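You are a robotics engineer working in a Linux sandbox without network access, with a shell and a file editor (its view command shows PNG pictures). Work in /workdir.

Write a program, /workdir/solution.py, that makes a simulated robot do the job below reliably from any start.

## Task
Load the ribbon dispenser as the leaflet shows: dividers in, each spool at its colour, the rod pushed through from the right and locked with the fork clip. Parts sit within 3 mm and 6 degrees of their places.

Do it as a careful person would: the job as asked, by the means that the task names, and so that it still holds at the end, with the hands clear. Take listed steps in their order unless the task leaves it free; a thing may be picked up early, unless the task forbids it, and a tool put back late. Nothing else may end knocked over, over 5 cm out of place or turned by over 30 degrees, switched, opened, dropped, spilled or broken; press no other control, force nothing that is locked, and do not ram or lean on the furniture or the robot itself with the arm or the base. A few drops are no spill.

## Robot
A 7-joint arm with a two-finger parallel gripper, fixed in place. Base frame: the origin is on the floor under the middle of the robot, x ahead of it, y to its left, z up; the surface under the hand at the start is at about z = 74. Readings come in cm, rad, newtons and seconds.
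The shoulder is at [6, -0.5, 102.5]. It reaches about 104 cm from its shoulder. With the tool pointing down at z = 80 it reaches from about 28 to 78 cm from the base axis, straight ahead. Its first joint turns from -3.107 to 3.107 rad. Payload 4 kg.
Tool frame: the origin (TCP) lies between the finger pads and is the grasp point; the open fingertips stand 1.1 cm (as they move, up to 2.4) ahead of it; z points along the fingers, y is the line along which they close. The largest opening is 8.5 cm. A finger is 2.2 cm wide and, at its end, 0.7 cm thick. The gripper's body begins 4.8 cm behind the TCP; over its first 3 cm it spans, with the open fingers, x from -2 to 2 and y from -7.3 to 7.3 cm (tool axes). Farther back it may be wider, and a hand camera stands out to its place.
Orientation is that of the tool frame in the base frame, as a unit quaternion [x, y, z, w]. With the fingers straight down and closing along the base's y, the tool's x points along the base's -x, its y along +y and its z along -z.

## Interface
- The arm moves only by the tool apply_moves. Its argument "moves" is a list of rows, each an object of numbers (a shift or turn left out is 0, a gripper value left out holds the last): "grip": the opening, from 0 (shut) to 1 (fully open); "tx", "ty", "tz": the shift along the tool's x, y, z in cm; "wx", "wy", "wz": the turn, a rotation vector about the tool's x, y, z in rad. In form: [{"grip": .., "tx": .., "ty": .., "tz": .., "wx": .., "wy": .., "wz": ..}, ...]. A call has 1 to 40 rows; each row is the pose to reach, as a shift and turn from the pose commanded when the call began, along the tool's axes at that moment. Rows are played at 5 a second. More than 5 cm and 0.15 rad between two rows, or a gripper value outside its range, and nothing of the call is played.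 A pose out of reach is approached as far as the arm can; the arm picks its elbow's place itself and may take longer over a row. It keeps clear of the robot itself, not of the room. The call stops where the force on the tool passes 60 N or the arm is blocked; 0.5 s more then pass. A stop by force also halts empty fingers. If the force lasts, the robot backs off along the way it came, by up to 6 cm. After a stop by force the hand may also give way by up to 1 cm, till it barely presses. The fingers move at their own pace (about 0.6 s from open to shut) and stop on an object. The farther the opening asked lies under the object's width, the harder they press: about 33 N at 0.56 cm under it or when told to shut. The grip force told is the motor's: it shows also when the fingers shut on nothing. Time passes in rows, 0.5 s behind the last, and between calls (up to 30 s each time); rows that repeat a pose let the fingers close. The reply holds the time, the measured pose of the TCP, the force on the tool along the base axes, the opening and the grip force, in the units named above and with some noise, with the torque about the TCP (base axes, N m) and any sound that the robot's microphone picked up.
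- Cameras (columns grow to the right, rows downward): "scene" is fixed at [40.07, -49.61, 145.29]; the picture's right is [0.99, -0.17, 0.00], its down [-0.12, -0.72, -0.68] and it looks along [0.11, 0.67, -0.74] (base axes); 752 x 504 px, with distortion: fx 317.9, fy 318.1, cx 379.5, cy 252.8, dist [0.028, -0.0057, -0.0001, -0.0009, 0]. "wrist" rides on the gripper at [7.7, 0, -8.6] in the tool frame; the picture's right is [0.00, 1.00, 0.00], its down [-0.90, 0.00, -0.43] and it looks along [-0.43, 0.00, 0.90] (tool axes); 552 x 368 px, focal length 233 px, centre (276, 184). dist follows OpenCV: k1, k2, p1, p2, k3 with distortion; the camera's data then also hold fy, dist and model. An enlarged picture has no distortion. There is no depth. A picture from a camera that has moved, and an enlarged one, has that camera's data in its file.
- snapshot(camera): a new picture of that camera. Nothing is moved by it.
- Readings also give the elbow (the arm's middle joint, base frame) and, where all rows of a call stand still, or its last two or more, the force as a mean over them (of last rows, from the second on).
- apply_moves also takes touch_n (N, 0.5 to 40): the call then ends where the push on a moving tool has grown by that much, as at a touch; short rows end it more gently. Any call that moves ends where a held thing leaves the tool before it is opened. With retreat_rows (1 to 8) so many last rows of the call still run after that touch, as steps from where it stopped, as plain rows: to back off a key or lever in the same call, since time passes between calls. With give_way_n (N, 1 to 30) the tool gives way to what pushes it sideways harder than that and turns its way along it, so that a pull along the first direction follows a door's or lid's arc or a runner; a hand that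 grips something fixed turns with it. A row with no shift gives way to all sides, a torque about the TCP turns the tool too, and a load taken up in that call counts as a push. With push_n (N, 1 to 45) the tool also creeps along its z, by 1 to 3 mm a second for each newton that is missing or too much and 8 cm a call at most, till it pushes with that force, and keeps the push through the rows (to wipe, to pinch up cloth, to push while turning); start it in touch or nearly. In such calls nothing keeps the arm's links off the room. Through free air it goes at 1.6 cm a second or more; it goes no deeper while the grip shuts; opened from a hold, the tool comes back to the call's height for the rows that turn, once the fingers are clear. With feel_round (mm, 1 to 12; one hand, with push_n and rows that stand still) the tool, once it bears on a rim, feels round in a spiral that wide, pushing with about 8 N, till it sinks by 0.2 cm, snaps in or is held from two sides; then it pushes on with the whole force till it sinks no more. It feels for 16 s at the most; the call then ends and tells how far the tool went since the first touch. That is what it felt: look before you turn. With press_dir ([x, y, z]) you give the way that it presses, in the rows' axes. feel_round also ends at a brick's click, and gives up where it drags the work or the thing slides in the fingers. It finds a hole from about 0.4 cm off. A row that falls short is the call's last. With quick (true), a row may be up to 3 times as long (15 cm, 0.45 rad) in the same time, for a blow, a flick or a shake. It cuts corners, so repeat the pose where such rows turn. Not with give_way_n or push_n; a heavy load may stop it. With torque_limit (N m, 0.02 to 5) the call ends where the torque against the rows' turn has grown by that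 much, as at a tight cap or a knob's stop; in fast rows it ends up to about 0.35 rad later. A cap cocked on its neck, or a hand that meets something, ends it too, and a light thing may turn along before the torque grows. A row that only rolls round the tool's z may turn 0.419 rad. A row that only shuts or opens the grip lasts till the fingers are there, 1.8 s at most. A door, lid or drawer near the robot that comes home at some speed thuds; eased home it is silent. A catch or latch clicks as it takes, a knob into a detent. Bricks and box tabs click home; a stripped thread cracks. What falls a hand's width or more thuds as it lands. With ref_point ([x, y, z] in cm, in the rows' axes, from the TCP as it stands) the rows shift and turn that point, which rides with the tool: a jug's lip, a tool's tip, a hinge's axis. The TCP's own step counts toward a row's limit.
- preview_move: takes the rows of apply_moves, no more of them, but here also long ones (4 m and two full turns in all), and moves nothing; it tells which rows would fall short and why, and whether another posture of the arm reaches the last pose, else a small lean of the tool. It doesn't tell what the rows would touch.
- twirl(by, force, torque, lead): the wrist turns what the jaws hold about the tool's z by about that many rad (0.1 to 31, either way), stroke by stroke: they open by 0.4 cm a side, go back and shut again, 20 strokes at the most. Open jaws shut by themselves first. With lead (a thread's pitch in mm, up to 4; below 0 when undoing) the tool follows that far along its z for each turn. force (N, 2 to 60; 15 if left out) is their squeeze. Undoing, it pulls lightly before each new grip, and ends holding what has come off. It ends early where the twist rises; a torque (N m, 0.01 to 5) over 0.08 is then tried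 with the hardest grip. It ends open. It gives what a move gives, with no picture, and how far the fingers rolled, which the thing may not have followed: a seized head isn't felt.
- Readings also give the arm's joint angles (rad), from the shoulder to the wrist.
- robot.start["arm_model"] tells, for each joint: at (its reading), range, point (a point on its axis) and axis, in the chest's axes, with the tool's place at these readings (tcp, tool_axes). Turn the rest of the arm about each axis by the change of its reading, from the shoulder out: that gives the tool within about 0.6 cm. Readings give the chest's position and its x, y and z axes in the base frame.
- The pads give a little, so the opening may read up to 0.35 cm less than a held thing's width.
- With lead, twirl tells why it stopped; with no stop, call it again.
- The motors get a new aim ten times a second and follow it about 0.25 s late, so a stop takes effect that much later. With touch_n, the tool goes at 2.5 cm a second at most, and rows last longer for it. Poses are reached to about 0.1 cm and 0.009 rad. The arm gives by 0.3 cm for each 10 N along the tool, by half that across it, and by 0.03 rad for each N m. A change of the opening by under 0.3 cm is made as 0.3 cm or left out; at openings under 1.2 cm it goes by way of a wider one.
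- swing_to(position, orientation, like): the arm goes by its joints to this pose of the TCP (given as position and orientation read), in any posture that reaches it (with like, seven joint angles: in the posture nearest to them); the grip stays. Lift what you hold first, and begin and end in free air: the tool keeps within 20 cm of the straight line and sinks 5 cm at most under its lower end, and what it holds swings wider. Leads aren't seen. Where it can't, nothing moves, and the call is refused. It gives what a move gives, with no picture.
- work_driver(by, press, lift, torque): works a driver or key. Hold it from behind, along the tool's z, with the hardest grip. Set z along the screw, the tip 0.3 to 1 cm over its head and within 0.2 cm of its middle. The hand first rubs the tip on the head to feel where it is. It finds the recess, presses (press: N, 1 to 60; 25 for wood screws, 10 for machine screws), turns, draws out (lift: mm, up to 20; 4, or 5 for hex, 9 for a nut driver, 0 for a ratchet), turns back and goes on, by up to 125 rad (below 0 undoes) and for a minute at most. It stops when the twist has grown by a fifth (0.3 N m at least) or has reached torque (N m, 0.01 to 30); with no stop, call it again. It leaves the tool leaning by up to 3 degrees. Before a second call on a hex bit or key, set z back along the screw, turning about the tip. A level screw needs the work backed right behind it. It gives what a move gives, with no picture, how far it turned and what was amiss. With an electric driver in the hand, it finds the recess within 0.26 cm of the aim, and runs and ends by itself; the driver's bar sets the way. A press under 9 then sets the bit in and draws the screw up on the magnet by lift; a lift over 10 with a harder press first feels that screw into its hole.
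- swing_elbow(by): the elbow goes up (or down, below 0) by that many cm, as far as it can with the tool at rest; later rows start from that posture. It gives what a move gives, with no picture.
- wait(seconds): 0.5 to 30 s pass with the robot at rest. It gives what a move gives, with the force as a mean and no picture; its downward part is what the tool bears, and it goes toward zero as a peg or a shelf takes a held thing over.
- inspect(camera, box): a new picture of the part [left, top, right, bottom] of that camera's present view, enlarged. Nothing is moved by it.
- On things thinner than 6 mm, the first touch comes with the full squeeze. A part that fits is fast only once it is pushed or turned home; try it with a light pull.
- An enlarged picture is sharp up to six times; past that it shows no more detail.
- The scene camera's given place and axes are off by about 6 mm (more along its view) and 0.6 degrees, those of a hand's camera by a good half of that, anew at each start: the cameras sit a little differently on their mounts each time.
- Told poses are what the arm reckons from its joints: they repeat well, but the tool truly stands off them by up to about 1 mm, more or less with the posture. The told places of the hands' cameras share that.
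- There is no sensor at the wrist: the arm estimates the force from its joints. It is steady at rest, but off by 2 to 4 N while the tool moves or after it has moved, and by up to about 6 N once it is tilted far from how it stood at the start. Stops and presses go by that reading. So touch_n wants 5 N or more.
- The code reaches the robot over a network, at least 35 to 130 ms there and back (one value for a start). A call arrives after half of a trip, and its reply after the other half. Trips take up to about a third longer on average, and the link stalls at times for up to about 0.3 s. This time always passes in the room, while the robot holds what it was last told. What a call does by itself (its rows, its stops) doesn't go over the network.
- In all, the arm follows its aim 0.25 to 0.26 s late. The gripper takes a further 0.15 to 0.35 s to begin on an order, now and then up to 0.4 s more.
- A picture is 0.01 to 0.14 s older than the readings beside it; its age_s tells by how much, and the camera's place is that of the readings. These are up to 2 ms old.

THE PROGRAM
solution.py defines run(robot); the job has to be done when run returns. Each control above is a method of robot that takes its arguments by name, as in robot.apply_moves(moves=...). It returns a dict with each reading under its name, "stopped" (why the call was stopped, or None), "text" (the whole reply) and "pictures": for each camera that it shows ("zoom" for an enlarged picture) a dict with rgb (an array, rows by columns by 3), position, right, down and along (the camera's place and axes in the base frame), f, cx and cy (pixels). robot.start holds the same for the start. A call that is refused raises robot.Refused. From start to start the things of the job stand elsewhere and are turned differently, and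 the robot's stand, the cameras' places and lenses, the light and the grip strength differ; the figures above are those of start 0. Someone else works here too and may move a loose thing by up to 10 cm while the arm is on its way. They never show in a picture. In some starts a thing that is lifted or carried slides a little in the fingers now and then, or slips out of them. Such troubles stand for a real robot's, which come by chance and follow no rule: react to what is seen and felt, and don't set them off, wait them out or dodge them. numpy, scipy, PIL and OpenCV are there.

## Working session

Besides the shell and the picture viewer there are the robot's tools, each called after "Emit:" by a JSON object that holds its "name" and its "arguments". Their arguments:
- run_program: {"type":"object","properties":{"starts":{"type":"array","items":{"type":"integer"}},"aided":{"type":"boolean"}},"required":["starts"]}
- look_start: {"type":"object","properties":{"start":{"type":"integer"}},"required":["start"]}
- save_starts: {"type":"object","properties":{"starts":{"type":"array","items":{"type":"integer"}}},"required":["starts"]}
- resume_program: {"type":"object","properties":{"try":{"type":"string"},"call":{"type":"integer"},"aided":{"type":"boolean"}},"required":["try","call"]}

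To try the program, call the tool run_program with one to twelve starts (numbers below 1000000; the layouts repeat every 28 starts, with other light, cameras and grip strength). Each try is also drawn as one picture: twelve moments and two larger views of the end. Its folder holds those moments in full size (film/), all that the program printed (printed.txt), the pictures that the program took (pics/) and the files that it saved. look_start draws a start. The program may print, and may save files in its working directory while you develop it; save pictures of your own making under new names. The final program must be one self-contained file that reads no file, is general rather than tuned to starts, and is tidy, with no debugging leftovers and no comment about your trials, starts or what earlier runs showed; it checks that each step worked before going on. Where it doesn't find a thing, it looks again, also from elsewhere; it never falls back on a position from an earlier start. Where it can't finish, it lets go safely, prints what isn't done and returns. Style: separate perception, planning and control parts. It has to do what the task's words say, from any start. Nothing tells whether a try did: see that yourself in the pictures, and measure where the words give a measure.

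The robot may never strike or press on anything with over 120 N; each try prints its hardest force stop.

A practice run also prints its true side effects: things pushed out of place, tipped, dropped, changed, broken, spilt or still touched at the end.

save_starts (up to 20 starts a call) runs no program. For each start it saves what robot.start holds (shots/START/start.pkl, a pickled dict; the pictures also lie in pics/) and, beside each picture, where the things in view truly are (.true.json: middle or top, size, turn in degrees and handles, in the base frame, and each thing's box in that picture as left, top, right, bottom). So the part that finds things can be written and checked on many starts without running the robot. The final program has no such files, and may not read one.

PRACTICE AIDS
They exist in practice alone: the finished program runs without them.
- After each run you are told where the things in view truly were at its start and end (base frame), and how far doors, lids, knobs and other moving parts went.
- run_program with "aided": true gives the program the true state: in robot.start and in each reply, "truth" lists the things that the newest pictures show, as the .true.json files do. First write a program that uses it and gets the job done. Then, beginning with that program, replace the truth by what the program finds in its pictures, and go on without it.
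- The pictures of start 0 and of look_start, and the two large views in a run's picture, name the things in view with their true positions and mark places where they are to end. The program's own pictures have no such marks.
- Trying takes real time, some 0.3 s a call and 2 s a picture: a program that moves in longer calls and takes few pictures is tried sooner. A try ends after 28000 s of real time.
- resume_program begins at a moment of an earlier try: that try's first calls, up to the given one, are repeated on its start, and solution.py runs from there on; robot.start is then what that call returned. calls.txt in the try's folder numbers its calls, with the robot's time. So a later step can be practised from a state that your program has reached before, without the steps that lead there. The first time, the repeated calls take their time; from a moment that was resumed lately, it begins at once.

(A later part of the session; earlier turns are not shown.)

```bash
cd /workdir; cat src/i_look.py src/h_arm.py
```

```text
# --------------------------------------------------------------------------
# Control: looking about the bench
# --------------------------------------------------------------------------

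SEARCH_FLOOR = TABLE_Z + 14  # over things that are not known yet


class Camera:
    """The camera on the hand."""

    def __init__(self, robot, arm):
        self.robot, self.arm = robot, arm
        self.mount, self.gains, self.whole = CAMERA_MOUNT, None, None

    def _view(self, picture):
        if self.gains is None:
            self.gains = wood_gains(picture["rgb"])
        return View((picture["rgb"] * self.gains / 255).astype(np.float32), picture["f"],
                    (picture["cx"] - 0.5, picture["cy"] - 0.5), self.arm.pose, self.arm.width, self.mount)

    def snapshot(self):
        self.whole = self._view(self.robot.snapshot(camera="wrist")["pictures"]["wrist"])
        return self.whole

    def close_up(self, points):
        """The part of the camera's view that shows these points, enlarged."""
        whole = self.whole
        whole = View(whole.image, whole.focal, whole.centre, self.arm.pose, self.arm.width, self.mount)
        pixels = np.clip(whole.project(points), 0, whole.size)
        low, high = pixels.min(0), pixels.max(0)
        share = max(*(high - low) / whole.size, whole.pixels_per_cm(points.mean(0)) / FINEST_SCALE, 0.2)
        if share > 0.9:
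            return self.snapshot()
        half = share * whole.size / 2
        middle = np.clip((low + high) / 2, half, whole.size - half)
        zoom = self.robot.inspect(camera="wrist", box=np.r_[middle - half, middle + half].tolist())
        return self._view(zoom["pictures"]["zoom"])


class Lookout:
    """Takes the camera to where it sees best, and keeps the scene up to date."""

    def __init__(self, camera, arm, scene):
        self.camera, self.arm, self.scene = camera, arm, scene
        self.overlooks = cycle(overlooks())
        self.side = -1  # changes with each fresh start, so that a glare does not blind it twice

    def look_from(self, tool, points):
        self.arm.travel(tool, self.scene.floor)
        return self.camera.close_up(points)

    def look_from_both_sides(self, points):
        floor = max(self.scene.floor, SEARCH_FLOOR)
        return [self.look_from(vantage(points.mean(0), 22, floor, self.arm.load, aside=aside), points)
                for aside in (-7.5, 7.5)]

    def overlook(self):
        if self.camera.whole is None:
            self.arm.swing(next(self.overlooks))
        else:
            self.arm.travel(next(self.overlooks), self.scene.floor)
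        return self.camera.snapshot()

    def take_stock(self):
        """Find everything anew, apart from the part in the hand and those in their seats."""
        scene = self.scene
        for part in scene.parts:
            if not scene.is_home(part):
                part.pose = None
        self.side = -self.side
        views = [self.overlook(), self.overlook()]
        self.find_fixtures(views)
        for fixture in scene.fixtures:
            if fixture.pose is not None:
                self.look_over(fixture)
        if scene.dispenser.pose is None or scene.bay_colours is None:
            raise Setback("the dispenser was not found")
        for part in scene.missing():
            self.find_stray(part, views)
        scene.bare_spots = bare_table(views, scene.on_bench)

    def find_fixtures(self, views):
        scene = self.scene
        if scene.leaflet.pose is None:
            scene.leaflet.shape = find_backdrop(views[0])
            scene.leaflet.pose = None if scene.leaflet.shape is None else np.eye(4)
        placed = [] if scene.leaflet.pose is None else [(scene.leaflet.shape, scene.leaflet.pose)]
        for fixture in scene.fixtures:
            fit = find_fixture(fixture.shape, views, placed, scene.on_bench)
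            if fit.edges > LEAST_EDGES:
                placed.append((fixture.shape, fit.pose))
                scene.move(fixture, facing_like(fit.pose, fixture.pose))
            elif fixture is scene.dispenser:
                raise Setback("the dispenser was not found")
            else:
                fixture.pose = None

    def calibrate(self):
        """Measure where the camera sits on the hand, which way the dispenser faces, and its dots."""
        scene, dispenser, camera = self.scene, self.scene.dispenser, self.camera
        others, points = scene.placed(dispenser), surround(dispenser, 1.5)
        views = [self.look_from(tool, points) for tool in ring_of_vantages(dispenser.middle, scene.floor)]
        fits = [fit_shape(DISPENSER, dispenser.pose @ turn(EZ, a), views, ON_TABLE, others) for a in (0, 180)]
        rough = max(fits, key=lambda fit: dots_shown(views, fit.pose)).pose
        mount, T = calibrate_mount(camera.mount, rough, views, others)
        colours = bay_colours(views, T)
        if judge(DISPENSER, T, views, others).edges < 0.5 or colours is None:
            dispenser.pose = None
            raise Setback("the dispenser could not be measured")
        camera.mount, dispenser.pose, scene.bay_colours = mount, T, colours

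    def look_over(self, fixture):
        """Measure a fixture from close by, and find the missing parts that sit in it."""
        scene = self.scene
        if fixture is scene.dispenser and scene.bay_colours is None:
            return self.calibrate()
        views = self.look_from_both_sides(surround(fixture, 2.5))
        for _ in range(2):
            fit = fit_shape(fixture.shape, fixture.pose, views, ON_TABLE, scene.placed(fixture))
            scene.move(fixture, on_table(fit.pose))
            for part in scene.missing():
                found = find_seated(part, scene.seats(fixture, part), views, scene.placed())
                if is_convincing(part, found):
                    part.pose = found.pose
        if fit.edges < LEAST_EDGES:
            if fixture is scene.dispenser:
                raise Setback("the dispenser is not where it was")
            fixture.pose = None

    def find_stray(self, part, overviews):
        scene = self.scene
        explained = [cover(view, scene.placed(), 0.2, part.tone) for view in overviews]
        spots = [point for point, _ in sightings(overviews, part.tone, explained, 0.5) if scene.on_bench(point)]
        for near in spots[:3]:
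            reach = 2 * part.shape.radius if part.kind == "rod" else part.shape.radius + 3
            views = self.look_from_both_sides(near + reach * np.r_[np.eye(3)[:2], -np.eye(3)[:2]])
            for group in attitudes(part.kind):
                fit = find_loose(part.shape, part.tone, group, views, near, scene.placed())
                if is_convincing(part, fit) and abs(clearance(part.shape, fit.pose, scene.placed())) < 0.5:
                    part.pose = grounded(part.shape, fit, views, scene.placed()).pose
                    return

    def measure(self, part, views, slack, frame=None):
        """Take a part's pose from new views, the last of which has to show it well."""
        others = self.scene.placed(part)
        fit = fit_shape(part.shape, part.pose, views, slack, others, frame)
        last = fit_shape(part.shape, fit.pose, views[-1:], leeway(0.15, 0.15, 0.15, 0, 0, 0), others)
        if not is_convincing(part, fit) or not is_convincing(part, last):
            part.pose = None
            raise Setback(f"the {part.name} is not where it should be")
        part.pose = grounded(part.shape, fit, views, others).pose

    def size_up(self, part):
        """Measure a part from both sides, before its grasp is chosen. Returns the views."""
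        views = [self.look_from(vantage(part.middle, 17, self.scene.floor, aside=aside * self.side), surround(part, 1.5))
                 for aside in (-5, 6)]
        self.measure(part, views, slack_of(part, 0.8, 8))
        return views

    def check(self, part, fixture, tool):
        """Look at a part that the hand has just left at this tool pose, and at what it sits in."""
        scene, T = self.scene, part.pose
        if part is scene.rod and fixture is scene.dispenser:
            views = self.look_from_both_sides(surround(fixture, 2.5))
        else:
            aside = vantage(place(tool, (0, 0, 2)), 17, scene.floor, like=tool, aside=5 * self.side)
            views = [self.look_from(aside, surround(part, 1.5))]
        if fixture is not None:
            part.pose = self.measure_fixture(fixture, views, NEAR_BY) @ T
        self.measure(part, views, SLACK_IN_SEAT[part.kind] if fixture is scene.dispenser else slack_of(part, 0.6, 8))

    def measure_held(self, part, held, views):
        """Where a part sits in the tool's frame; as a rule the pads leave it free only in their plane."""
        tool = views[-1].tool
        pivot = tool @ shift(z=finger_reach(self.arm.width) - 0.8)
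        fit = fit_shape(part.shape, tool @ held, views, SLACK_IN_HAND[part.kind], frame=pivot)
        if fit.edges < 0.5:
            askew = fit_shape(part.shape, fit.pose, views, SLACK_IN_HAND[part.kind] + ASKEW, frame=pivot)
            fit = askew if askew.edges > fit.edges + 0.1 else fit
        if part.kind == "rod":
            fit = fit_held_rod(fit.pose, views, pivot)
        if not is_convincing(part, fit):
            raise Setback(f"the {part.name} does not sit in the fingers as it should")
        return inv(tool) @ fit.pose

    def measure_fixture(self, fixture, views, slack, hiders=()):
        """Take a fixture's pose from new views. Returns how it has changed."""
        fit = fit_shape(fixture.shape, fixture.pose, views, slack, [*self.scene.placed(fixture), *hiders])
        if fit.edges < LEAST_EDGES:
            raise Setback(f"the {fixture.name} is not where it was")
        return self.scene.move(fixture, fit.pose)


# --------------------------------------------------------------------------
# Control: the arm and its fingers
# --------------------------------------------------------------------------

class Arm:
    """Moves the tool through poses of the base frame and keeps track of the commanded one."""

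    def __init__(self, robot):
        self.robot = robot
        self.reading = robot.start
        self.aim = self.pose
        self.load = None  # points of the held part, in the tool's frame

    @property
    def pose(self):
        return pose(Rotation.from_quat(self.reading["orientation"]).as_matrix(), self.reading["position"])

    @property
    def width(self):
        return self.reading["width"]

    def _call(self, control, **arguments):
        try:
            self.reading = control(**arguments)
        except self.robot.Refused as refusal:
            raise Setback(f"the robot refused: {refusal}") from refusal

    def _rows(self, poses, step):
        rows, last = [], self.aim
        for T in poses:
            change = difference(inv(last) @ T)
            count = 1 + int(max(np.linalg.norm(change[:3]) / step, np.linalg.norm(change[3:]) / 0.145))
            if np.abs(change).max() > 1e-4:
                rows += [last @ nudge(change * k / count) for k in range(1, count + 1)]
            last = T
        return rows

    def glide(self, *poses, opening=None, step=4.5, touch=None):
        """Go through the poses in straight lines. Returns "done", "touch" or "short"."""
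        rows = self._rows(poses, step) + [poses[-1]]
        grip = {} if opening is None else {"grip": float(min(opening / OPEN, 1))}
        guard = {} if touch is None else {"touch_n": touch}
        for first in range(0, len(rows), 40):
            batch, start = rows[first:first + 40], self.aim
            moves = [dict(zip(("tx", "ty", "tz", "wx", "wy", "wz"), map(float, difference(inv(start) @ T))), **grip)
                     for T in batch]
            self._call(self.robot.apply_moves, moves=moves, **guard)
            stopped = self.reading["stopped"] or ""
            if "as much as was asked" in stopped:
                self.aim = self._reached([start] + batch, stopped)
                return "touch"
            if stopped or "out of reach" in self.reading["text"]:
                self.aim = self.pose
                if "left the tool" in stopped:
                    self.load = None
                    raise Setback("the part slipped out of the fingers")
                return "short"
            self.aim = batch[-1]
        return "done"

    def _reached(self, line, stopped):
        """After a touch the commanded pose lies on the rows' line, as far along as the tool got."""
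        row = int(re.search(r"row (\d+)", stopped).group(1))
        poses = [a @ nudge(difference(inv(a) @ b) * s)
                 for a, b in list(zip(line, line[1:]))[max(row - 5, 0):row] for s in np.linspace(0, 1, 21)]
        return min(poses, key=lambda T: np.linalg.norm((T - self.pose)[:3, 3]))

    def grip(self, opening):
        """Open or shut the fingers where the tool stands."""
        if opening > self.width:
            self.load = None
        self.glide(self.aim, opening=opening)

    def swing(self, goal):
        """Go by the joints to the upright-elbow posture of a pose."""
        angles, _ = posture(goal)
        if angles is None:
            raise Setback("a pose is out of reach")
        self._call(self.robot.swing_to, position=goal[:3, 3].tolist(), like=angles.tolist(),
                   orientation=Rotation.from_matrix(goal[:3, :3]).as_quat().tolist())
        arrived = np.linalg.norm((self.pose - goal)[:3, 3]) < 0.5
        self.aim = goal if arrived else self.pose

    def steer(self, goal):
        """The pose to command so that the tool, which friction holds a little off its aim, gets to the goal."""
        return pose(goal[:3, :3] @ self.pose[:3, :3].T @ self.aim[:3, :3], goal[:3, 3] + (self.aim - self.pose)[:3, 3])

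    def rise(self, floor):
        """Go straight up, gently at first, till the hand and its load are above the floor."""
        height = floor - lowest(self.aim, self.load)
        if height > 0.1:
            self.glide(raised(self.aim, min(height, 1)), raised(self.aim, height), step=1.5)

    def travel(self, goal, floor, opening=None):
        """Go over everything lower than the floor to a pose; under the floor, go by touch."""
        *over, _ = route(self.aim, goal, floor, self.load)
        if self.glide(*over, opening=opening) != "done":
            self.rise(floor + 9)
            self.swing(raised(goal, max(floor + 9 - lowest(goal, self.load), 0)))
            if self.glide(over[-1], opening=opening) != "done":
                raise Setback("the arm did not get there")
        self.aim = moved(self.aim, 0.3 * (self.pose - self.aim)[:3, 3])
        if over[-1][2, 3] > goal[2, 3] and self.glide(goal, touch=9) != "done":
            raise Setback("the hand met something on its way down")
```

```bash
cd /workdir; cat src/0_head.py src/b_shapes.py src/f_scene.py
```

```text
"""Loads a ribbon dispenser: dividers, spools by colour, the rod, and the fork clip that locks it.

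Perception fits models of the things to pictures of the hand's camera, planning
chooses grasps and places among them, and control moves the arm with a light
touch and checks each step.
"""

import re
from dataclasses import dataclass, replace
from functools import cached_property, lru_cache
from itertools import chain, cycle, product

import cv2
import numpy as np
from scipy import ndimage
from scipy.optimize import linear_sum_assignment
from scipy.spatial.transform import Rotation


# --------------------------------------------------------------------------
# The things of the job and the hand, as shapes
#
# Every shape has z up and y along the rod's line. The dispenser's origin is
# on the table under its middle dot, and its y points from the end that takes
# the rod (the leaflet's right) to the end with the guide for the clip.
# --------------------------------------------------------------------------

TABLE_Z = 74.0
COLOURS = ("red", "yellow", "green", "blue", "pink")
PITCH = 2.85
FLOOR_Z, HOLE_Z, WALL_TOP, GUIDE_TOP, SIDE_TOP = 1.46, 4.03, 5.84, 4.03, 2.96
WALL_IN, WALL_OUT, GUIDE_IN = 6.93, 7.72, 8.28
BAY_Y = [PITCH * k for k in (2, 1, 0, -1, -2)]
SLOT_Y = [PITCH * k for k in (1.5, 0.5, -0.5, -1.5)]
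FLOOR_DOTS, FRONT_DOTS = [(0, FLOOR_Z + 0.05)], [(-4.0, 0.95), (-3.46, 2.18)]  # x and z
RACK_Y = [4.5 * k for k in (-2, -1, 0, 1, 2)]
REST_FLOOR, RACK_TOP, ROD_REST_Z = 0.59, 1.76, 2.45
DIVIDER_TOP, SPOOL_SEAT_Z, SPOOL_REST_Z = 5.4, 3.98, 3.05
SPOOL_RADIUS, SPOOL_HALF = 2.48, 1.115
KNOB_RADIUS, KNOB_LENGTH, ROD_LENGTH = 1.18, 2.52, 17.68
CLIP_HEAD, CLIP_BLADE, CLIP_Y = 1.61, 4.72, 7.97


def dispenser_shape():
    wall = mirrored([(3.41, FLOOR_Z), (3.41, SIDE_TOP), (1.4, WALL_TOP)])
    block = mirrored([(1.18, FLOOR_Z), (1.18, 2.66), (1.11, SIDE_TOP)])
    solids = [box(-4.53, 4.53, -9.9, 10.4, 0.3, 0.9, "dark"),
              box(-3.41, 3.41, -WALL_OUT, 9.01, 0.9, FLOOR_Z, "white")]
    lines = []
    for s in (-1, 1):
        solids += [prism(wall, 1, s * WALL_IN, s * WALL_OUT, "white"),
                   box(s * 3.01, s * 3.41, -WALL_IN, WALL_IN, FLOOR_Z, SIDE_TOP, "white"),
                   box(s * 0.88, s * 2.1, GUIDE_IN, 8.675, FLOOR_Z, GUIDE_TOP, "white"),
                   box(s * 1.56, s * 2.1, WALL_OUT, GUIDE_IN, FLOOR_Z, GUIDE_TOP - 0.1, "white")]
        solids += [prism([(y + a, b) for a, b in block], 0, s * 2.61, s * 3.01, "white")
                   for y in BAY_Y]
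        lines += ring(1, s * WALL_OUT, s, (0, HOLE_Z), 0.585)
        lines += ring(1, s * WALL_IN, -s, (0, HOLE_Z), 0.585)
    for y in BAY_Y:
        lines += ring(2, FLOOR_Z + 0.02, 1, (0, y), 0.745)
        lines += ring(2, 0.92, 1, (-4.0, y), 0.475)
        lines += ring(0, -3.43, -1, (y, 2.18), 0.575)
    return Shape(solids, lines, step=0.3)


def divider_shape():
    foot = mirrored([(2.7, 0), (2.925, 0.25), (2.925, 1.46), (1.19, 3.37)])
    solids = [prism(foot, 1, -0.185, 0.185, "black"),
              box(-1.19, 1.19, -0.185, 0.185, 3.37, DIVIDER_TOP, "black")]
    lines = [e for s in (-1, 1) for e in ring(1, s * 0.185, s, (0, 2.56), 0.675)]
    return Shape(solids, lines, step=0.12)


def spool_shape(colour):
    solids = [cone(1, -0.94, 0.94, 2.37, 2.37, colour)]
    lines = []
    for s in (-1, 1):
        solids.append(cone(1, s * 0.94, s * SPOOL_HALF, SPOOL_RADIUS, SPOOL_RADIUS, "mixed"))
        for radius in (0.64, 1.11, 1.9):
            lines += ring(1, s * SPOOL_HALF, s, (0, 0), radius)
    shape = Shape(solids, lines, step=0.25)
    on_label = np.abs(np.hypot(shape.skin[:, 0], shape.skin[:, 2]) - 1.5) < 0.3
    shape.skin_tone[on_label] = colour
    return shape


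def rod_shape():
    knob = [(-KNOB_LENGTH, 1.03), (-2.37, KNOB_RADIUS), (-0.15, KNOB_RADIUS), (0, 1.03)]
    shaft = [(0, 0.5), (15.02, 0.5), (15.49, 0.285), (16.28, 0.285)]
    point = [(16.28, 0.5), (16.6, 0.5), (ROD_LENGTH, 0.13)]
    return Shape([cone(1, a, b, ra, rb, tone, n=20)
                  for profile, tone in ((knob, "black"), (shaft, "metal"), (point, "metal"))
                  for (a, ra), (b, rb) in zip(profile, profile[1:])], step=0.18)


def clip_shape():
    prong = [(0.37, -1.845), (1.48, -1.845), (1.48, -4.44), (1.29, -CLIP_BLADE),
             (0.65, -CLIP_BLADE), (0.37, -4.23)]
    solids = [box(-1.48, 1.48, -0.58, 0.58, 0, CLIP_HEAD, "orange"),
              box(-1.48, 1.48, -0.21, 0.21, -1.845, 0, "orange")]
    solids += [prism([(s * a, b) for a, b in prong], 1, -0.21, 0.21, "orange") for s in (-1, 1)]
    return Shape(solids, step=0.15)


def rack_shape():
    ends = [-11.2] + [y + s * 0.31 for y in RACK_Y for s in (-1, 1)] + [11.2]
    return Shape([box(-3.59, 3.59, -11.2, 11.2, 0, REST_FLOOR, "grey")]
                 + [box(-2.49, 2.49, a, b, REST_FLOOR, RACK_TOP, "grey")
                    for a, b in zip(ends[::2], ends[1::2])], step=0.4)


def spool_rest_shape():
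    return Shape([box(-2.58, 2.58, -13.5, 13.5, 0, REST_FLOOR, "grey")]
                 + [box(s * 1.84, s * 2.58, -13.5, 13.5, REST_FLOOR, 1.18, "grey")
                    for s in (-1, 1)], step=0.4)


def rod_rest_shape():
    solids = [box(-1.99, 1.99, -6.75, 6.75, 0, REST_FLOOR, "grey")]
    for s in (-1, 1):
        solids.append(box(-0.65, 0.65, s * 5.55, s * 6.75, REST_FLOOR, ROD_REST_Z - 0.45, "grey"))
        solids += [box(t * 0.65, t * 1.99, s * 5.55, s * 6.75, REST_FLOOR, 2.78, "grey") for t in (-1, 1)]
    return Shape(solids, step=0.4)


def finger_reach(width):
    """How far the fingertips stand ahead of the TCP at this opening."""
    return float(np.sqrt(5.75 ** 2 - (width / 2 - 0.57) ** 2)) - 3.33


def link(a, b, half_thickness, half_width):
    along = unit(np.subtract(b, a)) * half_thickness
    across = np.array([-along[1], along[0]])
    a, b = a - along, b + along
    return prism([a + across, b + across, b - across, a - across], 0, -half_width, half_width, "hand")


def finger_solids(width):
    tip, h = finger_reach(width), width / 2
    solids = []
    for s in (-1, 1):
        back = [(s * (h + a), tip - b) for a, b in ((0.65, 0.6), (1.2, 1.0), (1.4, 3.75), (0.65, 3.75))]
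        knuckle, elbow = (s * (h + 0.75), tip - 4.45), (s * (h + 2.55), tip - 5.0)
        solids += [box(-1.09, 1.09, s * h, s * (h + 0.65), tip - 3.75, tip, "hand"), prism(back, 0, -0.8, 0.8, "hand"),
                   link((s * 1.32, -7.75), knuckle, 0.6, 1.95), link(knuckle, elbow, 0.65, 1.35),
                   link(elbow, (s * (5.6 + h / 7), -6.3 - h / 2), 0.7, 1.35),
                   prism(mirrored([(1.1, 0), (1.75, s * 1.2), (1.75, s * 3)]), 2, -7, -5, "hand")]
    return solids + [box(-3.4, 3.4, -3.8, 3.8, -10, -6.8, "hand")]


@lru_cache(maxsize=None)
def _hand_shapes(width):
    body = [cone(2, -13, -8.2, 4.2, 3.8, "hand", n=12), cone(2, -31, -13, 4.8, 4.7, "hand", n=12),
            box(3.0, 9.7, -1.8, 1.8, -12.2, -8.2, "hand"), box(-7.3, -3.0, -1.8, 1.8, -13, -8, "hand"),
            box(3.0, 7.5, -4.7, 4.7, -16.5, -13.5, "hand")]
    return Shape(finger_solids(width), step=0.3), Shape(body, step=1.0)


def fingers_shape(width):
    return _hand_shapes(round(min(max(width, 0.0), 8.5), 1))[0]


def hand_body_shape():
    return _hand_shapes(8.5)[1]


def on_table(T):
    return raised(T, TABLE_Z - T[2, 3])


def clearance(shape, T, placed, limit=1.0):
    """About how far a placed shape keeps from the table and from the others, up to a limit."""
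    points = place(T, shape.cloud)
    gaps = [points[:, 2].min() - TABLE_Z, limit]
    for other, U in placed:
        if np.linalg.norm(place(T, shape.middle) - place(U, other.middle)) < shape.radius + other.radius + limit:
            gaps += [other.nearest(place(inv(U), points), limit),
                     shape.nearest(place(inv(T) @ U, other.cloud), limit)]
    return float(min(gaps))


DISPENSER, DIVIDER, ROD, CLIP = dispenser_shape(), divider_shape(), rod_shape(), clip_shape()
RACK, SPOOL_REST, ROD_REST = rack_shape(), spool_rest_shape(), rod_rest_shape()
SPOOLS = {colour: spool_shape(colour) for colour in COLOURS}


# --------------------------------------------------------------------------
# What is known of the bench
# --------------------------------------------------------------------------

HOME_WITHIN = {"divider": 0.45, "spool": 0.45, "rod": 0.25, "clip": 0.3}


class Setback(Exception):
    """A step did not go as planned; the bench has to be looked over again."""


@dataclass(eq=False)
class Thing:
    name: str
    kind: str
    shape: Shape
    tone: str = "mixed"
    pose: np.ndarray = None

    @property
    def middle(self):
        return place(self.pose, self.shape.middle)


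class Scene:
    def __init__(self):
        self.dispenser = Thing("dispenser", "fixture", DISPENSER)
        self.rack = Thing("divider rest", "fixture", RACK)
        self.spool_rest = Thing("spool rest", "fixture", SPOOL_REST)
        self.rod_rest = Thing("rod rest", "fixture", ROD_REST)
        self.leaflet = Thing("leaflet", "fixture", None)
        self.dividers = [Thing("divider", "divider", DIVIDER, "black") for _ in SLOT_Y]
        self.spools = {c: Thing(c + " spool", "spool", SPOOLS[c], c) for c in COLOURS}
        self.rod = Thing("rod", "rod", ROD, "black")
        self.clip = Thing("clip", "clip", CLIP, "orange")
        self.fixtures = [self.dispenser, self.rack, self.spool_rest, self.rod_rest]
        self.parts = [*self.dividers, *self.spools.values(), self.rod, self.clip]
        self.bay_colours = None
        self.in_hand = None
        self.bare_spots = np.zeros((0, 3))

    def placed(self, *but):
        return [(thing.shape, thing.pose) for thing in [*self.fixtures, self.leaflet, *self.parts]
                if thing.pose is not None and thing not in but]

    def missing(self):
        return [part for part in self.parts if part.pose is None and part is not self.in_hand]

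    @property
    def floor(self):
        """The height above which the hand and its load are clear of everything on the bench."""
        return 1.5 + max([place(T, shape.corners)[:, 2].max() for shape, T in self.placed(self.leaflet)]
                         + [TABLE_Z + WALL_TOP])

    def on_bench(self, point):
        """Does a point lie ahead of the robot, within its reach and in front of the leaflet?"""
        back = np.inf if self.leaflet.pose is None else self.leaflet.shape.low[0]
        return 25 < point[0] < back and np.hypot(*point[:2]) < 88

    def rod_seat(self, back=0.0):
        return self.dispenser.pose @ shift(0, -WALL_OUT - back, HOLE_Z)

    def clip_seat(self, above=0.0):
        return self.dispenser.pose @ shift(0, CLIP_Y, FLOOR_Z + CLIP_BLADE + above)

    def homes(self, part):
        """The seats in the dispenser in which a part may end."""
        if self.dispenser.pose is None or self.bay_colours is None:
            return []
        if part.kind == "divider":
            return [self.dispenser.pose @ shift(0, y, FLOOR_Z) for y in SLOT_Y]
        if part.kind == "spool":
            return [self.dispenser.pose @ shift(0, BAY_Y[self.bay_colours.index(part.tone)], SPOOL_SEAT_Z)]
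        return [self.rod_seat() if part is self.rod else self.clip_seat()]

    def is_home(self, part):
        return any(sits_in(part, seat, HOME_WITHIN[part.kind], 7) for seat in self.homes(part))

    def is_done(self):
        return all(self.is_home(part) for part in self.parts)

    def vacant(self, seats, part):
        """Those of the seats that no other part of this kind sits in."""
        return [seat for seat in seats if not any(sits_in(other, seat, 1.3, 15) for other in self.parts
                                                  if other.kind == part.kind and other is not part)]

    def seats(self, fixture, part):
        """The vacant poses in which a part may be found in a fixture."""
        local = []
        if fixture is self.dispenser:
            local = {"divider": [shift(0, y, FLOOR_Z) for y in SLOT_Y],
                     "spool": [shift(0, y, SPOOL_SEAT_Z) for y in BAY_Y],
                     "rod": [shift(0, -WALL_OUT - back, HOLE_Z) for back in np.arange(0, 13, 0.8)],
                     "clip": [shift(0, CLIP_Y, FLOOR_Z + CLIP_BLADE + above) for above in (0, 1, 2)]}[part.kind]
        elif (fixture, part.kind) == (self.rack, "divider"):
            local = [shift(x, y, REST_FLOOR) for y in RACK_Y for x in (0, -1, 1)]
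        elif (fixture, part.kind) == (self.spool_rest, "spool"):
            local = [shift(0, y, SPOOL_REST_Z) for y in np.arange(-12.8, 13, 0.8)]
        elif (fixture, part.kind) == (self.rod_rest, "rod"):
            local = [turn(EZ, a) @ shift(0, y, ROD_REST_Z) for a in (0, 180) for y in (-7, -8, -9)]
        return self.vacant([fixture.pose @ T for T in local], part)

    def move(self, fixture, T):
        """Take a new pose for a fixture, and with it for the parts at home in it. Returns the change."""
        change = np.eye(4) if fixture.pose is None else T @ inv(fixture.pose)
        for part in self.parts:
            if fixture is self.dispenser and self.is_home(part):
                part.pose = change @ part.pose
        fixture.pose = T
        return change

    def in_dispenser(self, part):
        x, y, z = place(inv(self.dispenser.pose), part.middle)
        return abs(x) < 3.5 and abs(y) < 9


def sits_in(part, seat, within, degrees):
    """Does a part lie in this seat, whichever way round it may do so?"""
    if part.pose is None:
        return False
    T = inv(seat) @ part.pose
    axes = [1] if part.kind in ("spool", "rod") else [1, 2]
    return (np.linalg.norm(place(T, part.shape.middle) - part.shape.middle) < within
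            and all(abs(T[k, k]) > np.cos(np.radians(degrees)) for k in axes)
            and {"spool": 1, "rod": T[1, 1]}.get(part.kind, T[2, 2]) > 0)


def rod_entered(scene):
    """How far the rod's tip stands in the dispenser's first hole, or None if it is elsewhere."""
    if scene.rod.pose is not None:
        T = inv(scene.dispenser.pose) @ scene.rod.pose
        if T[1, 1] > 0.9:
            outside = (-WALL_OUT - T[1, 3]) / T[1, 1]
            x, _, z = place(T, (0, outside, 0))
            if np.hypot(x, z - HOLE_Z) < 0.6 and -1 < outside < ROD_LENGTH - 0.3:
                return ROD_LENGTH - outside
    return None


def clip_entered(scene):
    """How far the clip stands above its seat with its prongs in the guide, or None."""
    if scene.clip.pose is not None:
        T = inv(scene.clip_seat()) @ scene.clip.pose
        x, y, z = place(T, (0, 0, -CLIP_BLADE))
        if T[2, 2] > 0.96 and abs(x) < 0.4 and abs(y) < 0.3 and z + CLIP_BLADE < GUIDE_TOP - FLOOR_Z - 0.15:
            return z + CLIP_BLADE
    return None
```

```bash
cd /workdir; cat src/e_find.py src/d_fit.py
```

```text
# --------------------------------------------------------------------------
# Perception, part 3: finding things
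# --------------------------------------------------------------------------

ON_TABLE = leeway(0.8, 0.8, 0.05, 0, 0, 5)
NEAR_BY = leeway(0.5, 0.5, 0.1, 0, 0, 2)
END_ON = leeway(0.4, 0.1, 0.3, 0, 0, 1.5)  # for the dispenser seen along its length
FREE = leeway(0.7, 0.7, 0.7, 12, 12, 12)
SLACK_IN_HAND = {"divider": leeway(0.15, 0.08, 0.15, 1.5, 1, 1.5), "spool": leeway(0.6, 0.08, 0.8, 0, 10, 3),
                 "rod": leeway(0.5, 0.08, 0.6, 0.7, 7, 1.5), "clip": leeway(0.6, 0.08, 0.6, 2, 10, 2)}
ASKEW = leeway(0.4, 0.1, 0.4, 10, 10, 8)
SLACK_IN_SEAT = {"divider": leeway(0.1, 0.15, 0.5, 6, 3, 2), "spool": leeway(0.1, 0.15, 0.5, 5, 0, 3),
                 "rod": leeway(0.04, 0.6, 0.04, 0.2, 0, 0.2), "clip": leeway(0.06, 0.06, 0.8, 1, 1, 1)}
LEAST_EDGES = 0.33  # the share of its outline that a fixture has to show
LEAST_EDGES_AND_TONES = {"divider": (0.35, 0.6), "spool": (0.4, 0.3), "rod": (0.33, 0.5), "clip": (0.38, 0.1)}
FINEST_SCALE = 36  # pixels per cm


def is_convincing(part, fit):
    edges, tones = LEAST_EDGES_AND_TONES[part.kind]
    return fit.edges > edges and fit.tones > tones


def grounded(shape, fit, views, hiders):
    """The fit of a part that lies on the table, whose height is known better than the views tell it."""
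    height = place(fit.pose, shape.corners)[:, 2].min() - TABLE_Z
    if height > 0.25:
        return fit
    T = raised(fit.pose, -height)
    return fit_shape(shape, T, views, leeway(0.3, 0.3, 0, 0, 0, 2), hiders, shift(*place(T, shape.middle)))


def slack_of(part, along, degrees):
    """The leeway of a part, which has none about the axis of a round one."""
    swing = degrees * min(4 / part.shape.radius, 1)
    return leeway(along, along, along, swing, 0 if part.kind in ("spool", "rod") else degrees, swing)


def surround(thing, margin):
    """The corners of a box round a thing."""
    return place(thing.pose, list(product(*zip(thing.shape.low - margin, thing.shape.high + margin))))


def facing_like(T, earlier):
    """A pose or its half turn, whichever lies nearer to an earlier one."""
    return T if earlier is None or T[:3, 0] @ earlier[:3, 0] > 0 else T @ turn(EZ, 180)


def cover(view, placed, margin=0.0, tone=None):
    """The pixels of the hand and of the placed shapes, or of what in them may pass for a tone."""
    def may_pass(solid):
        return int(tone is None or solid.tone in (tone, "print") or (solid.tone, tone) == ("dark", "black"))

    canvas = view.paint(*view.hand)
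    canvas = cv2.dilate(canvas, np.ones((3, 3), np.uint8), iterations=int(view.focal / 80))
    things = np.zeros_like(canvas)
    for shape, T in placed:
        things |= view.paint(shape, T, value=may_pass)
    grow = int(margin * view.focal / max(view.eye[2] - TABLE_Z, 5))
    return (canvas | cv2.dilate(things, np.ones((2 * grow + 1, 2 * grow + 1), np.uint8))) > 0


def blobs(view, tone, explained, least_width):
    """Middles and areas (cm2 at table height) of the unexplained patches of a tone."""
    scale = view.focal / max(view.eye[2] - TABLE_Z, 5)
    mask = ((view.tone(tone) > 0.5) & ~explained).astype(np.uint8)
    disc = cv2.getStructuringElement(cv2.MORPH_ELLIPSE, (max(int(least_width * scale), 2),) * 2)
    mask = cv2.morphologyEx(mask, cv2.MORPH_OPEN, disc)
    _, labels = cv2.connectedComponents(cv2.dilate(mask, np.ones((int(scale) | 1,) * 2, np.uint8)))
    found = []
    for label in range(1, labels.max() + 1):
        rows, columns = np.nonzero((labels == label) & (mask > 0))
        found.append((np.array([columns.mean(), rows.mean()]), len(rows) / scale ** 2))
    return found


def sightings(views, tone, explained, least_width):
    """Points in the room, with areas, where the views show patches of a tone."""
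    found = []
    layers = [cv2.blur(v.tone(tone) * ~hidden, (5, 5)) for v, hidden in zip(views, explained)]
    for view, hidden in zip(views, explained):
        for pixel, area in blobs(view, tone, hidden, least_width):
            points = np.array([view.at_height(pixel, TABLE_Z + h) for h in np.arange(0.3, 9, 0.3)])
            votes = 0.3 * np.exp(-(points[:, 2] - TABLE_Z) / 4)
            for other, layer in zip(views, layers):
                if other is not view:
                    votes += other.sample(layer, other.project(points)[None])[0]
            weights = np.maximum(votes - 0.8 * votes.max(), 0)
            found.append((np.average(points, axis=0, weights=weights), area))
    found.sort(key=lambda sighting: -sighting[1])
    return [s for k, s in enumerate(found)
            if all(np.linalg.norm((s[0] - t[0])[:2]) > 3 for t in found[:k])]


class Matcher:
    """Slides the outline of a shape over one view, near a point of the room."""

    def __init__(self, view, tone, near, around, hidden, pixels_per_cm):
        self.view = view = view.reduced(pixels_per_cm / view.pixels_per_cm(near))
        self.tone, self.scale = tone, view.pixels_per_cm(near)
        self.around = int(around * self.scale)
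        layers = np.dstack([view.tone(tone) - 0.4, view.grain])
        layers[cv2.resize(hidden.astype(np.uint8), tuple(view.size), interpolation=cv2.INTER_NEAREST) > 0] = 0
        self.border = self.around + int(25 * self.scale)
        self.layers = np.pad(layers, [(self.border,) * 2] * 2 + [(0, 0)])

    def best(self, shape, T):
        """The score of the best slide, and the pixel where it puts the shape's middle."""
        ring = max(int(0.7 * self.scale), 2)
        pixels = self.view.project(place(T, shape.corners))
        first, last = np.floor(pixels.min(0)).astype(int) - ring - 1, np.ceil(pixels.max(0)).astype(int) + ring + 2
        (left, top), (right, bottom) = first + self.border - self.around, last + self.border + self.around
        if min(left, top) < 0 or right > self.layers.shape[1] or bottom > self.layers.shape[0]:
            return -1.0, pixels.mean(0)
        canvas = self.view.paint(shape, T, np.zeros((last - first)[::-1], np.uint8), first,
                                 lambda solid: 1 if solid.tone == "metal" else 2)
        inside = (canvas == 2).astype(np.uint8)
        outside = (cv2.dilate(inside, np.ones((2 * ring + 1,) * 2, np.uint8)) > 0) & (canvas == 0)
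        outline = edge_directions(cv2.GaussianBlur((canvas > 0).astype(np.float32), (0, 0), 0.7), 0.2)
        pattern = np.dstack([inside / max(inside.sum(), 1) - 0.7 * outside / max(outside.sum(), 1),
                             outline / np.linalg.norm(outline, axis=2).sum()])
        scores = cv2.matchTemplate(self.layers[top:bottom, left:right], pattern.astype(np.float32), cv2.TM_CCORR)
        _, score, _, corner = cv2.minMaxLoc(scores)
        return score, self.view.project(place(T, shape.middle)) + corner - self.around


def find_fixture(shape, views, placed, on_bench):
    """Where a thing of this shape stands on the table, among the patches that are not yet explained."""
    guesses = []
    for view in views:
        hidden = cover(view, placed, 0.3)
        for pixel, area in blobs(view, "mixed", hidden, 1.0):
            near = view.at_height(pixel, TABLE_Z + 1)
            if area > 15 and on_bench(near):
                matcher = Matcher(view, "mixed", near, min(3 + area / 25, 16), hidden, 3.0)
                for yaw in range(0, 180, 5):
                    T = shift(near[0], near[1], TABLE_Z) @ turn(EZ, yaw)
                    middle = place(T, shape.middle)
                    score, pixel = matcher.best(shape, T)
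                    guesses.append((score, moved(T, matcher.view.at_height(pixel, middle[2]) - middle)))
    guesses = [T for _, T in sorted(guesses, key=lambda guess: -guess[0]) if on_bench(T[:3, 3])]
    fits = [fit_shape(shape, T, views, ON_TABLE, placed) for T in distinct(shape, guesses, 4, 1.5)]
    return max(fits, key=lambda fit: fit.edges * min(fit.seen, 0.5), default=Fit(None))


def gap_between(shape, T, U):
    """How far the corners of a shape in one pose lie from those in the other."""
    corners = shape.corners[::max(len(shape.corners) // 80, 1)]
    return np.linalg.norm(place(T, corners)[:, None] - place(U, shape.corners), axis=2).min(1).max()


def distinct(shape, poses, count, apart):
    kept = []
    for T in poses:
        if all(gap_between(shape, T, U) > apart for U in kept):
            kept.append(T)
            if len(kept) == count:
                break
    return kept


def crossing(views, pixels, fallback):
    """The point nearest to the rays through these pixels."""
    A, b = 1e-3 * np.eye(3), 1e-3 * fallback
    for view, pixel in zip(views, pixels):
        ray = unit(view.at_height(pixel, TABLE_Z) - view.eye)
        across = np.eye(3) - np.outer(ray, ray)
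        A, b = A + across, b + across @ view.eye
    return np.linalg.solve(A, b)


def find_loose(shape, tone, attitudes, views, near, placed):
    """The pose of a part that lies in any of the attitudes with its patch of tone near a point."""
    matchers = [Matcher(view, tone, near, 2.5, cover(view, []), 5.0) for view in views]
    patch = np.mean([solid.middle for solid in shape.solids if solid.tone != "metal"], axis=0)
    guesses = []
    for R in attitudes:
        T = moved(R, near - place(R, patch))
        scores, pixels = zip(*(matcher.best(shape, T) for matcher in matchers))
        middle = place(T, shape.middle)
        middle_seen = crossing([matcher.view for matcher in matchers], pixels, middle)
        miss = max(np.linalg.norm(m.view.project(middle_seen) - p) / m.scale for m, p in zip(matchers, pixels))
        guesses.append((np.mean(scores) - 0.3 * miss, moved(T, middle_seen - middle)))
    guesses = [T for _, T in sorted(guesses, key=lambda guess: -guess[0])]
    slack = FREE * np.r_[1, 1, 1, [min(4 / shape.radius, 1)] * 3]
    fits = [fit_shape(shape, T, views, slack, placed) for T in distinct(shape, guesses, 6, 0.9)]
    best = max(fits, key=lambda fit: fit.quality * min(fit.seen, 0.6) + min(clearance(shape, fit.pose, placed) + 0.3, 0))
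    again = fit_shape(shape, best.pose, views, slack / 2, placed)
    return max(best, again, key=lambda fit: fit.quality)


def find_seated(part, seats, views, placed):
    """The pose of a part that sits in one of the seats."""
    def likeness(T):
        points = place(T, part.shape.skin[part.shape.skin_tone == part.tone])
        return np.prod([view.sample(view.tone(part.tone), view.project(points)[None]).mean() for view in views])

    likely = [T for T in sorted(seats, key=likeness, reverse=True)[:4] if likeness(T) > 0.05]
    fits = [fit_shape(part.shape, T, views, slack_of(part, 0.6, 6), placed) for T in likely]
    return max(fits, key=lambda fit: fit.quality, default=Fit(None))


def tip_shown(view, T):
    """How well a view shows the groove near the rod's tip, and the sides that lead up to it."""
    trace = Trace(view, ROD, T, (), 2000)
    along, crosswise = place(inv(T), trace.points)[:, 1], np.abs(trace.normal[:, 1]) > 0.4
    groove, sides = crosswise & (along > ROD_LENGTH - 2.7), ~crosswise & (along > ROD_LENGTH - 6.5)
    if groove.sum() < 5 or not sides.any():
        return 0.0
    where, strength = trace.steps(4, 3)
    hits = np.max(strength * np.exp(-0.5 * (where / 1.3) ** 2), axis=1)
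    return hits[groove].mean() * np.sqrt(hits[sides].mean() + 0.1)


def fit_held_rod(T, views, pivot):
    """The rod's even sides do not tell how it has swung between the pads, so its tip is sought."""
    for swings in (np.arange(-12, 12, 0.25), np.arange(-2, 2, 0.125)):
        poses = [pivot @ turn(EY, swing) @ turn(EZ, aside) @ inv(pivot) @ T
                 for swing in swings for aside in (-0.3, 0, 0.3)]
        T = max(poses, key=lambda U: sum(tip_shown(view, U) for view in views))
        fit = fit_shape(ROD, T, views, leeway(0.2, 0.05, 0.2, 0.4, 0.6, 0.6), frame=pivot)
        T = fit.pose
    return fit if max(tip_shown(view, T) for view in views) > 0.2 else Fit(T)


def dot_votes(views, dispenser, rows):
    """For each bay and colour, how well the bay's dots in these rows show that colour."""
    votes = np.zeros((len(BAY_Y), len(COLOURS)))
    for view, (x, z) in product(views, rows):
        points = place(dispenser, [(x, y, z) for y in BAY_Y])
        seen = view.unhidden(points, [(DISPENSER, dispenser)])
        for k, colour in enumerate(COLOURS):
            votes[:, k] += seen * view.sample(view.tone(colour), view.project(points)[None])[0]
    return votes


def dots_shown(views, dispenser):
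    """How well the views show dots on what this pose makes the dispenser's front."""
    return dot_votes(views, dispenser, FRONT_DOTS).sum()


def bay_colours(views, dispenser):
    """The colour of each bay, or None if its dots do not tell."""
    votes = dot_votes(views, dispenser, FRONT_DOTS + FLOOR_DOTS)
    bays, colours = linear_sum_assignment(-votes)
    return [COLOURS[k] for k in colours] if np.sum(votes[bays, colours] > 1) >= len(bays) - 1 else None


def find_backdrop(view):
    """The leaflet at the back, as a slab that leans away from the long line where the table's wood ends."""
    _, labels = cv2.connectedComponents((view.tone("wood") > 0.5).astype(np.uint8))
    table = labels == 1 + np.bincount(labels.ravel(), minlength=2)[1:].argmax()
    feet = np.array([view.at_height(np.array([column, row]), TABLE_Z)
                     for column, row in enumerate(table.argmax(0)) if row > 0]).reshape(-1, 3)
    for x in np.arange(60, 95, 0.5):
        line = feet[np.abs(feet[:, 0] - x) < 1]
        if len(set(np.round(line[:, 1]))) > 30:
            foot = np.median(line[:, 0])
            ends = feet[np.abs(feet[:, 0] - foot) < 1.5, 1]
            side = np.array([(-0.5, 0), (20, 0), (20, 32), (15, 32)]) + (foot, TABLE_Z)
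            return Shape([prism(side, 1, ends.min() - 1, ends.max() + 1, "print")], step=2.0)
    return None


def bare_table(views, on_bench):
    """The points of the table, a cm apart, that one of the views shows as plain wood."""
    points = np.array([p for p in product(range(25, 90), range(-60, 61), [TABLE_Z]) if on_bench(p)])
    return points[np.any([view.unhidden(points, [])
                          & (view.sample(view.tone("wood"), view.project(points)[None])[0] > 0.5)
                          for view in views], axis=0)]


def facing(normal, spin):
    """A pose whose y is the normal, spun about it."""
    y = unit(normal)
    x = unit(np.cross(y, EZ)) if abs(y[2]) < 0.999 else EX
    return pose(np.c_[x, y, np.cross(x, y)]) @ turn(EY, spin)


def directions(elevation, count, sweep=360):
    e, a = np.radians(elevation), np.radians(np.arange(count) * sweep / count)
    return list(np.c_[np.cos(e) * np.cos(a), np.cos(e) * np.sin(a), np.full(count, np.sin(e))])


def attitudes(kind):
    """The ways a part may lie: first those on a level top, then those leaning on something."""
    if kind == "rod":
        return [[facing(d, 0) for e in slopes for d in directions(e, 90)]
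                for slopes in ((-3,), (-26, -18, -10, -3, 5, 13, 21, 29))]
    edgeways = directions(0, 12, 180)
    leaning = directions(70, 8) + directions(50, 12) + directions(25, 14)
    if kind == "spool":
        return [[facing(d, 0) for d in [EZ] + edgeways + leaning]]
    return [[facing(EZ, spin) for spin in range(0, 360, 10)],
            [facing(d, spin) for d in [EZ] + edgeways + leaning for spin in range(0, 360, 20)]]


# --------------------------------------------------------------------------
# Perception, part 2: fitting a shape's edges to pictures
# --------------------------------------------------------------------------

class Trace:
    """The visible edges of a placed shape in one view, and the steps of shade across them."""

    def __init__(self, view, shape, T, hiders, most=500):
        self.view = view
        towards = place(inv(T), view.eye) - shape.point
        first, second = (np.sum(n * towards, 1) > 0 for n in (shape.n1, shape.n2))
        outline = (first != second) & shape.convex
        drawn = np.where(shape.sharp, first | second | (~shape.convex & (shape.tone != "line")), outline)
        index = np.flatnonzero(drawn & view.shows(view.project(place(T, shape.point))))
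        index = index[np.random.default_rng(0).permutation(len(index))[:2 * most]]
        lifted = place(T, shape.point[index] + 0.04 * shape.away[index])
        index = index[view.unhidden(lifted, [(shape, T), *hiders])][:most]
        self.points, self.outline, self.tone = place(T, shape.point[index]), outline[index], shape.tone[index]
        self.pixels = view.project(self.points)
        along, away = (view.project(place(T, shape.point[index] + 0.01 * d[index])) - self.pixels
                       for d in (shape.along, shape.away))
        self.normal = unit(along)[:, ::-1] * (1, -1)
        self.normal[np.sum(self.normal * away, 1) < 0] *= -1

    def __len__(self):
        return len(self.points)

    def slopes(self, frame):
        """Pixels that each edge moves for a small shift and turn of the shape in this frame."""
        R = self.view.camera[:3, :3]
        p = (self.points - self.view.eye) @ R
        pull = np.c_[self.normal, -np.sum(self.normal * p[:, :2], 1) / p[:, 2]]
        pull = (pull * self.view.focal / p[:, 2:]) @ R.T @ frame[:3, :3]
        return np.c_[pull, np.cross(place(inv(frame), self.points), pull)]

    def steps(self, reach, count):
        """Offsets and strengths of the clearest steps within reach pixels of each edge."""
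        offsets = np.arange(-reach - 3, reach + 4)
        line = self.pixels[:, None] + offsets[:, None] * self.normal[:, None]
        aside = self.normal[:, None, ::-1] * (1, -1)
        shades = sum(self.view.sample(self.view.shades, line + k * aside) for k in (-2, 0, 2)) / 3
        rise = np.linalg.norm(shades[:, 2:] - shades[:, :-2], axis=2)[:, 1:-1]
        before, middle, after = rise[:, :-2], rise[:, 1:-1], rise[:, 2:]
        peak = (middle > before) & (middle >= after) & self.view.shows(line[:, 3:-3], 1)
        where = offsets[3:-3] + (after - before) / np.maximum(4 * middle - 2 * (before + after), 1e-6) * peak
        strength = peak * middle ** 2 / (middle ** 2 + 0.05 ** 2)
        for tone in set(self.tone[self.outline]) - set(VAGUE_TONES):
            rows = self.outline & (self.tone == tone)
            likeness = self.view.sample(self.view.tone(tone), line[rows])
            strength[rows] *= (0.4 + 0.6 * likeness[:, :-6]) * (1 - 0.25 * likeness[:, 6:])
        best = np.argsort(-strength, axis=1)[:, :count]
        return np.take_along_axis(where, best, 1), np.take_along_axis(strength, best, 1)


def search_steps(slopes, where, strength, reach):
    """The motion, within -1 to 1 on each axis, that lays most edges on steps."""
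    rng = np.random.default_rng(0)
    grid, rows = np.arange(-reach, reach + 0.5, 0.5), np.arange(len(slopes))
    size = np.sqrt(np.mean(slopes ** 2, axis=0))
    trials = rng.uniform(-1, 1, (2500, len(size))) * rng.uniform(0.3, 1, (2500, 1)) ** 0.5
    for blur in np.geomspace(max(reach / 8, 1.5), 1.0, 5):
        table = np.max(strength[..., None] * np.exp(-0.5 * ((grid - where[..., None]) / blur) ** 2), axis=1)
        columns = np.clip(np.round((trials @ slopes.T + reach) * 2), 0, len(grid) - 1).astype(int)
        score = table[rows, columns].mean(1) * (1 - 0.04 * np.sum(trials ** 2, 1))
        leaders = trials[np.argsort(-score)[:40]]
        scatter = np.minimum(0.8 * blur / np.maximum(size, 1e-6), 0.25)
        trials = np.clip(np.repeat(leaders, 25, 0) + rng.normal(size=(1000, len(size))) * scatter, -1, 1)
        trials[::25] = leaders
    return leaders[0] * (size > 0)


def settle_steps(slopes, where, strength, so_far):
    """A robust least squares motion onto the nearest steps, held back by what was known."""
    motion, rows = np.zeros(slopes.shape[1]), np.arange(len(slopes))
    for blur in (2.0, 1.5, 1.2, 1.0, 0.8, 0.8):
        pull = strength * np.exp(-0.5 * ((where - (slopes @ motion)[:, None]) / blur) ** 2)
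        best = pull.argmax(1)
        weighted = slopes * pull[rows, best, None] / 4
        motion = np.linalg.solve(weighted.T @ slopes + np.eye(len(motion)),
                                 weighted.T @ where[rows, best] - so_far)
    return motion


def leeway(x, y, z, about_x, about_y, about_z):
    """How far a pose may be off along (cm) and about (degrees) the axes of a frame."""
    return np.r_[x, y, z, np.radians([about_x, about_y, about_z])]


@dataclass
class Fit:
    pose: np.ndarray
    edges: float = 0.0
    tones: float = 0.0
    seen: float = 0.0

    @property
    def quality(self):
        return self.edges * self.tones


def judge(shape, T, views, hiders=()):
    """How well do the outline and the tones of a placed shape agree with the views?"""
    hits, likeness, areas, whole = [], [], [], 1e-6
    for view in views:
        trace = Trace(view, shape, T, hiders)
        if trace.outline.any():
            where, strength = trace.steps(4, 3)
            blur = max(1.2, 0.04 * view.pixels_per_cm(T[:3, 3]))
            hits += list(np.max(strength * np.exp(-0.5 * (where / blur) ** 2), axis=1)[trace.outline])
        eye = place(inv(T), view.eye)
        area = np.sum(unit(eye - shape.skin) * shape.skin_normal, 1)
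        lifted = shape.skin + 0.03 * shape.skin_normal
        front = (area > 0) & ~np.isin(shape.skin_tone, VAGUE_TONES)
        front[front] = ~shape.blocks(lifted[front], eye)
        whole += area[front].sum()
        front[front] = view.unhidden(place(T, lifted[front]), hiders)
        for tone in set(shape.skin_tone[front]):
            rows = front & (shape.skin_tone == tone)
            likeness += list(view.sample(view.tone(tone), view.project(place(T, shape.skin[rows]))[None])[0])
            areas += list(area[rows])
    if len(hits) < 8 or len(areas) < 3:
        return Fit(T)
    return Fit(T, float(np.mean(hits)), float(np.average(likeness, weights=areas)), sum(areas) / whole)


def fit_shape(shape, T, views, slack, hiders=(), frame=None):
    """Move a placed shape onto its edges in the views, within a slack about its middle or a frame."""
    frame = T @ shift(*shape.middle) if frame is None else frame
    local, so_far = inv(frame) @ T, np.zeros(6)
    for share in (1.0, 0.3, 0, 0):
        traces = [t for t in (Trace(v, shape, frame @ local, hiders, 250 if share else 500)
                              for v in views) if len(t)]
        if sum(map(len, traces)) < 12:
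            return Fit(T)
        slopes = np.vstack([t.slopes(frame) for t in traces]) * slack
        reach = int(np.clip(share * np.percentile(np.linalg.norm(slopes, axis=1), 90) + 3, 5, 70))
        where, strength = map(np.vstack, zip(*(t.steps(reach, 7) for t in traces)))
        if share:
            motion = share * search_steps(share * slopes, where, strength, reach)
        else:
            motion = settle_steps(slopes, where, strength, so_far)
        frame, so_far = frame @ nudge(motion * slack), so_far + motion
    return judge(shape, frame @ local, views, hiders)


def calibrate_mount(mount, dispenser, views, hiders):
    """The camera's true place on the hand and the dispenser's pose, from views with the hand turned apart."""
    slack = np.r_[leeway(0.3, 0.3, 0.5, 0.5, 0.5, 0.5), leeway(0.5, 0.5, 0, 0.15, 0.15, 2)]
    so_far, dispenser = np.zeros(12), on_table(dispenser)
    for reach in (20, 6, 5, 5, 5):
        parts = []
        for view in views:
            view.camera = view.tool @ mount
            trace = Trace(view, DISPENSER, dispenser, hiders)
            slopes = np.c_[-trace.slopes(view.camera), trace.slopes(dispenser)] * slack
            parts.append((slopes, *trace.steps(reach, 7)))
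        slopes, where, strength = map(np.vstack, zip(*parts))
        if reach > 10:
            motion = search_steps(slopes, where, strength, reach)
        else:
            motion = settle_steps(slopes, where, strength, so_far)
        so_far += motion
        mount, dispenser = mount @ nudge((motion * slack)[:6]), dispenser @ nudge((motion * slack)[6:])
    return mount, dispenser
```

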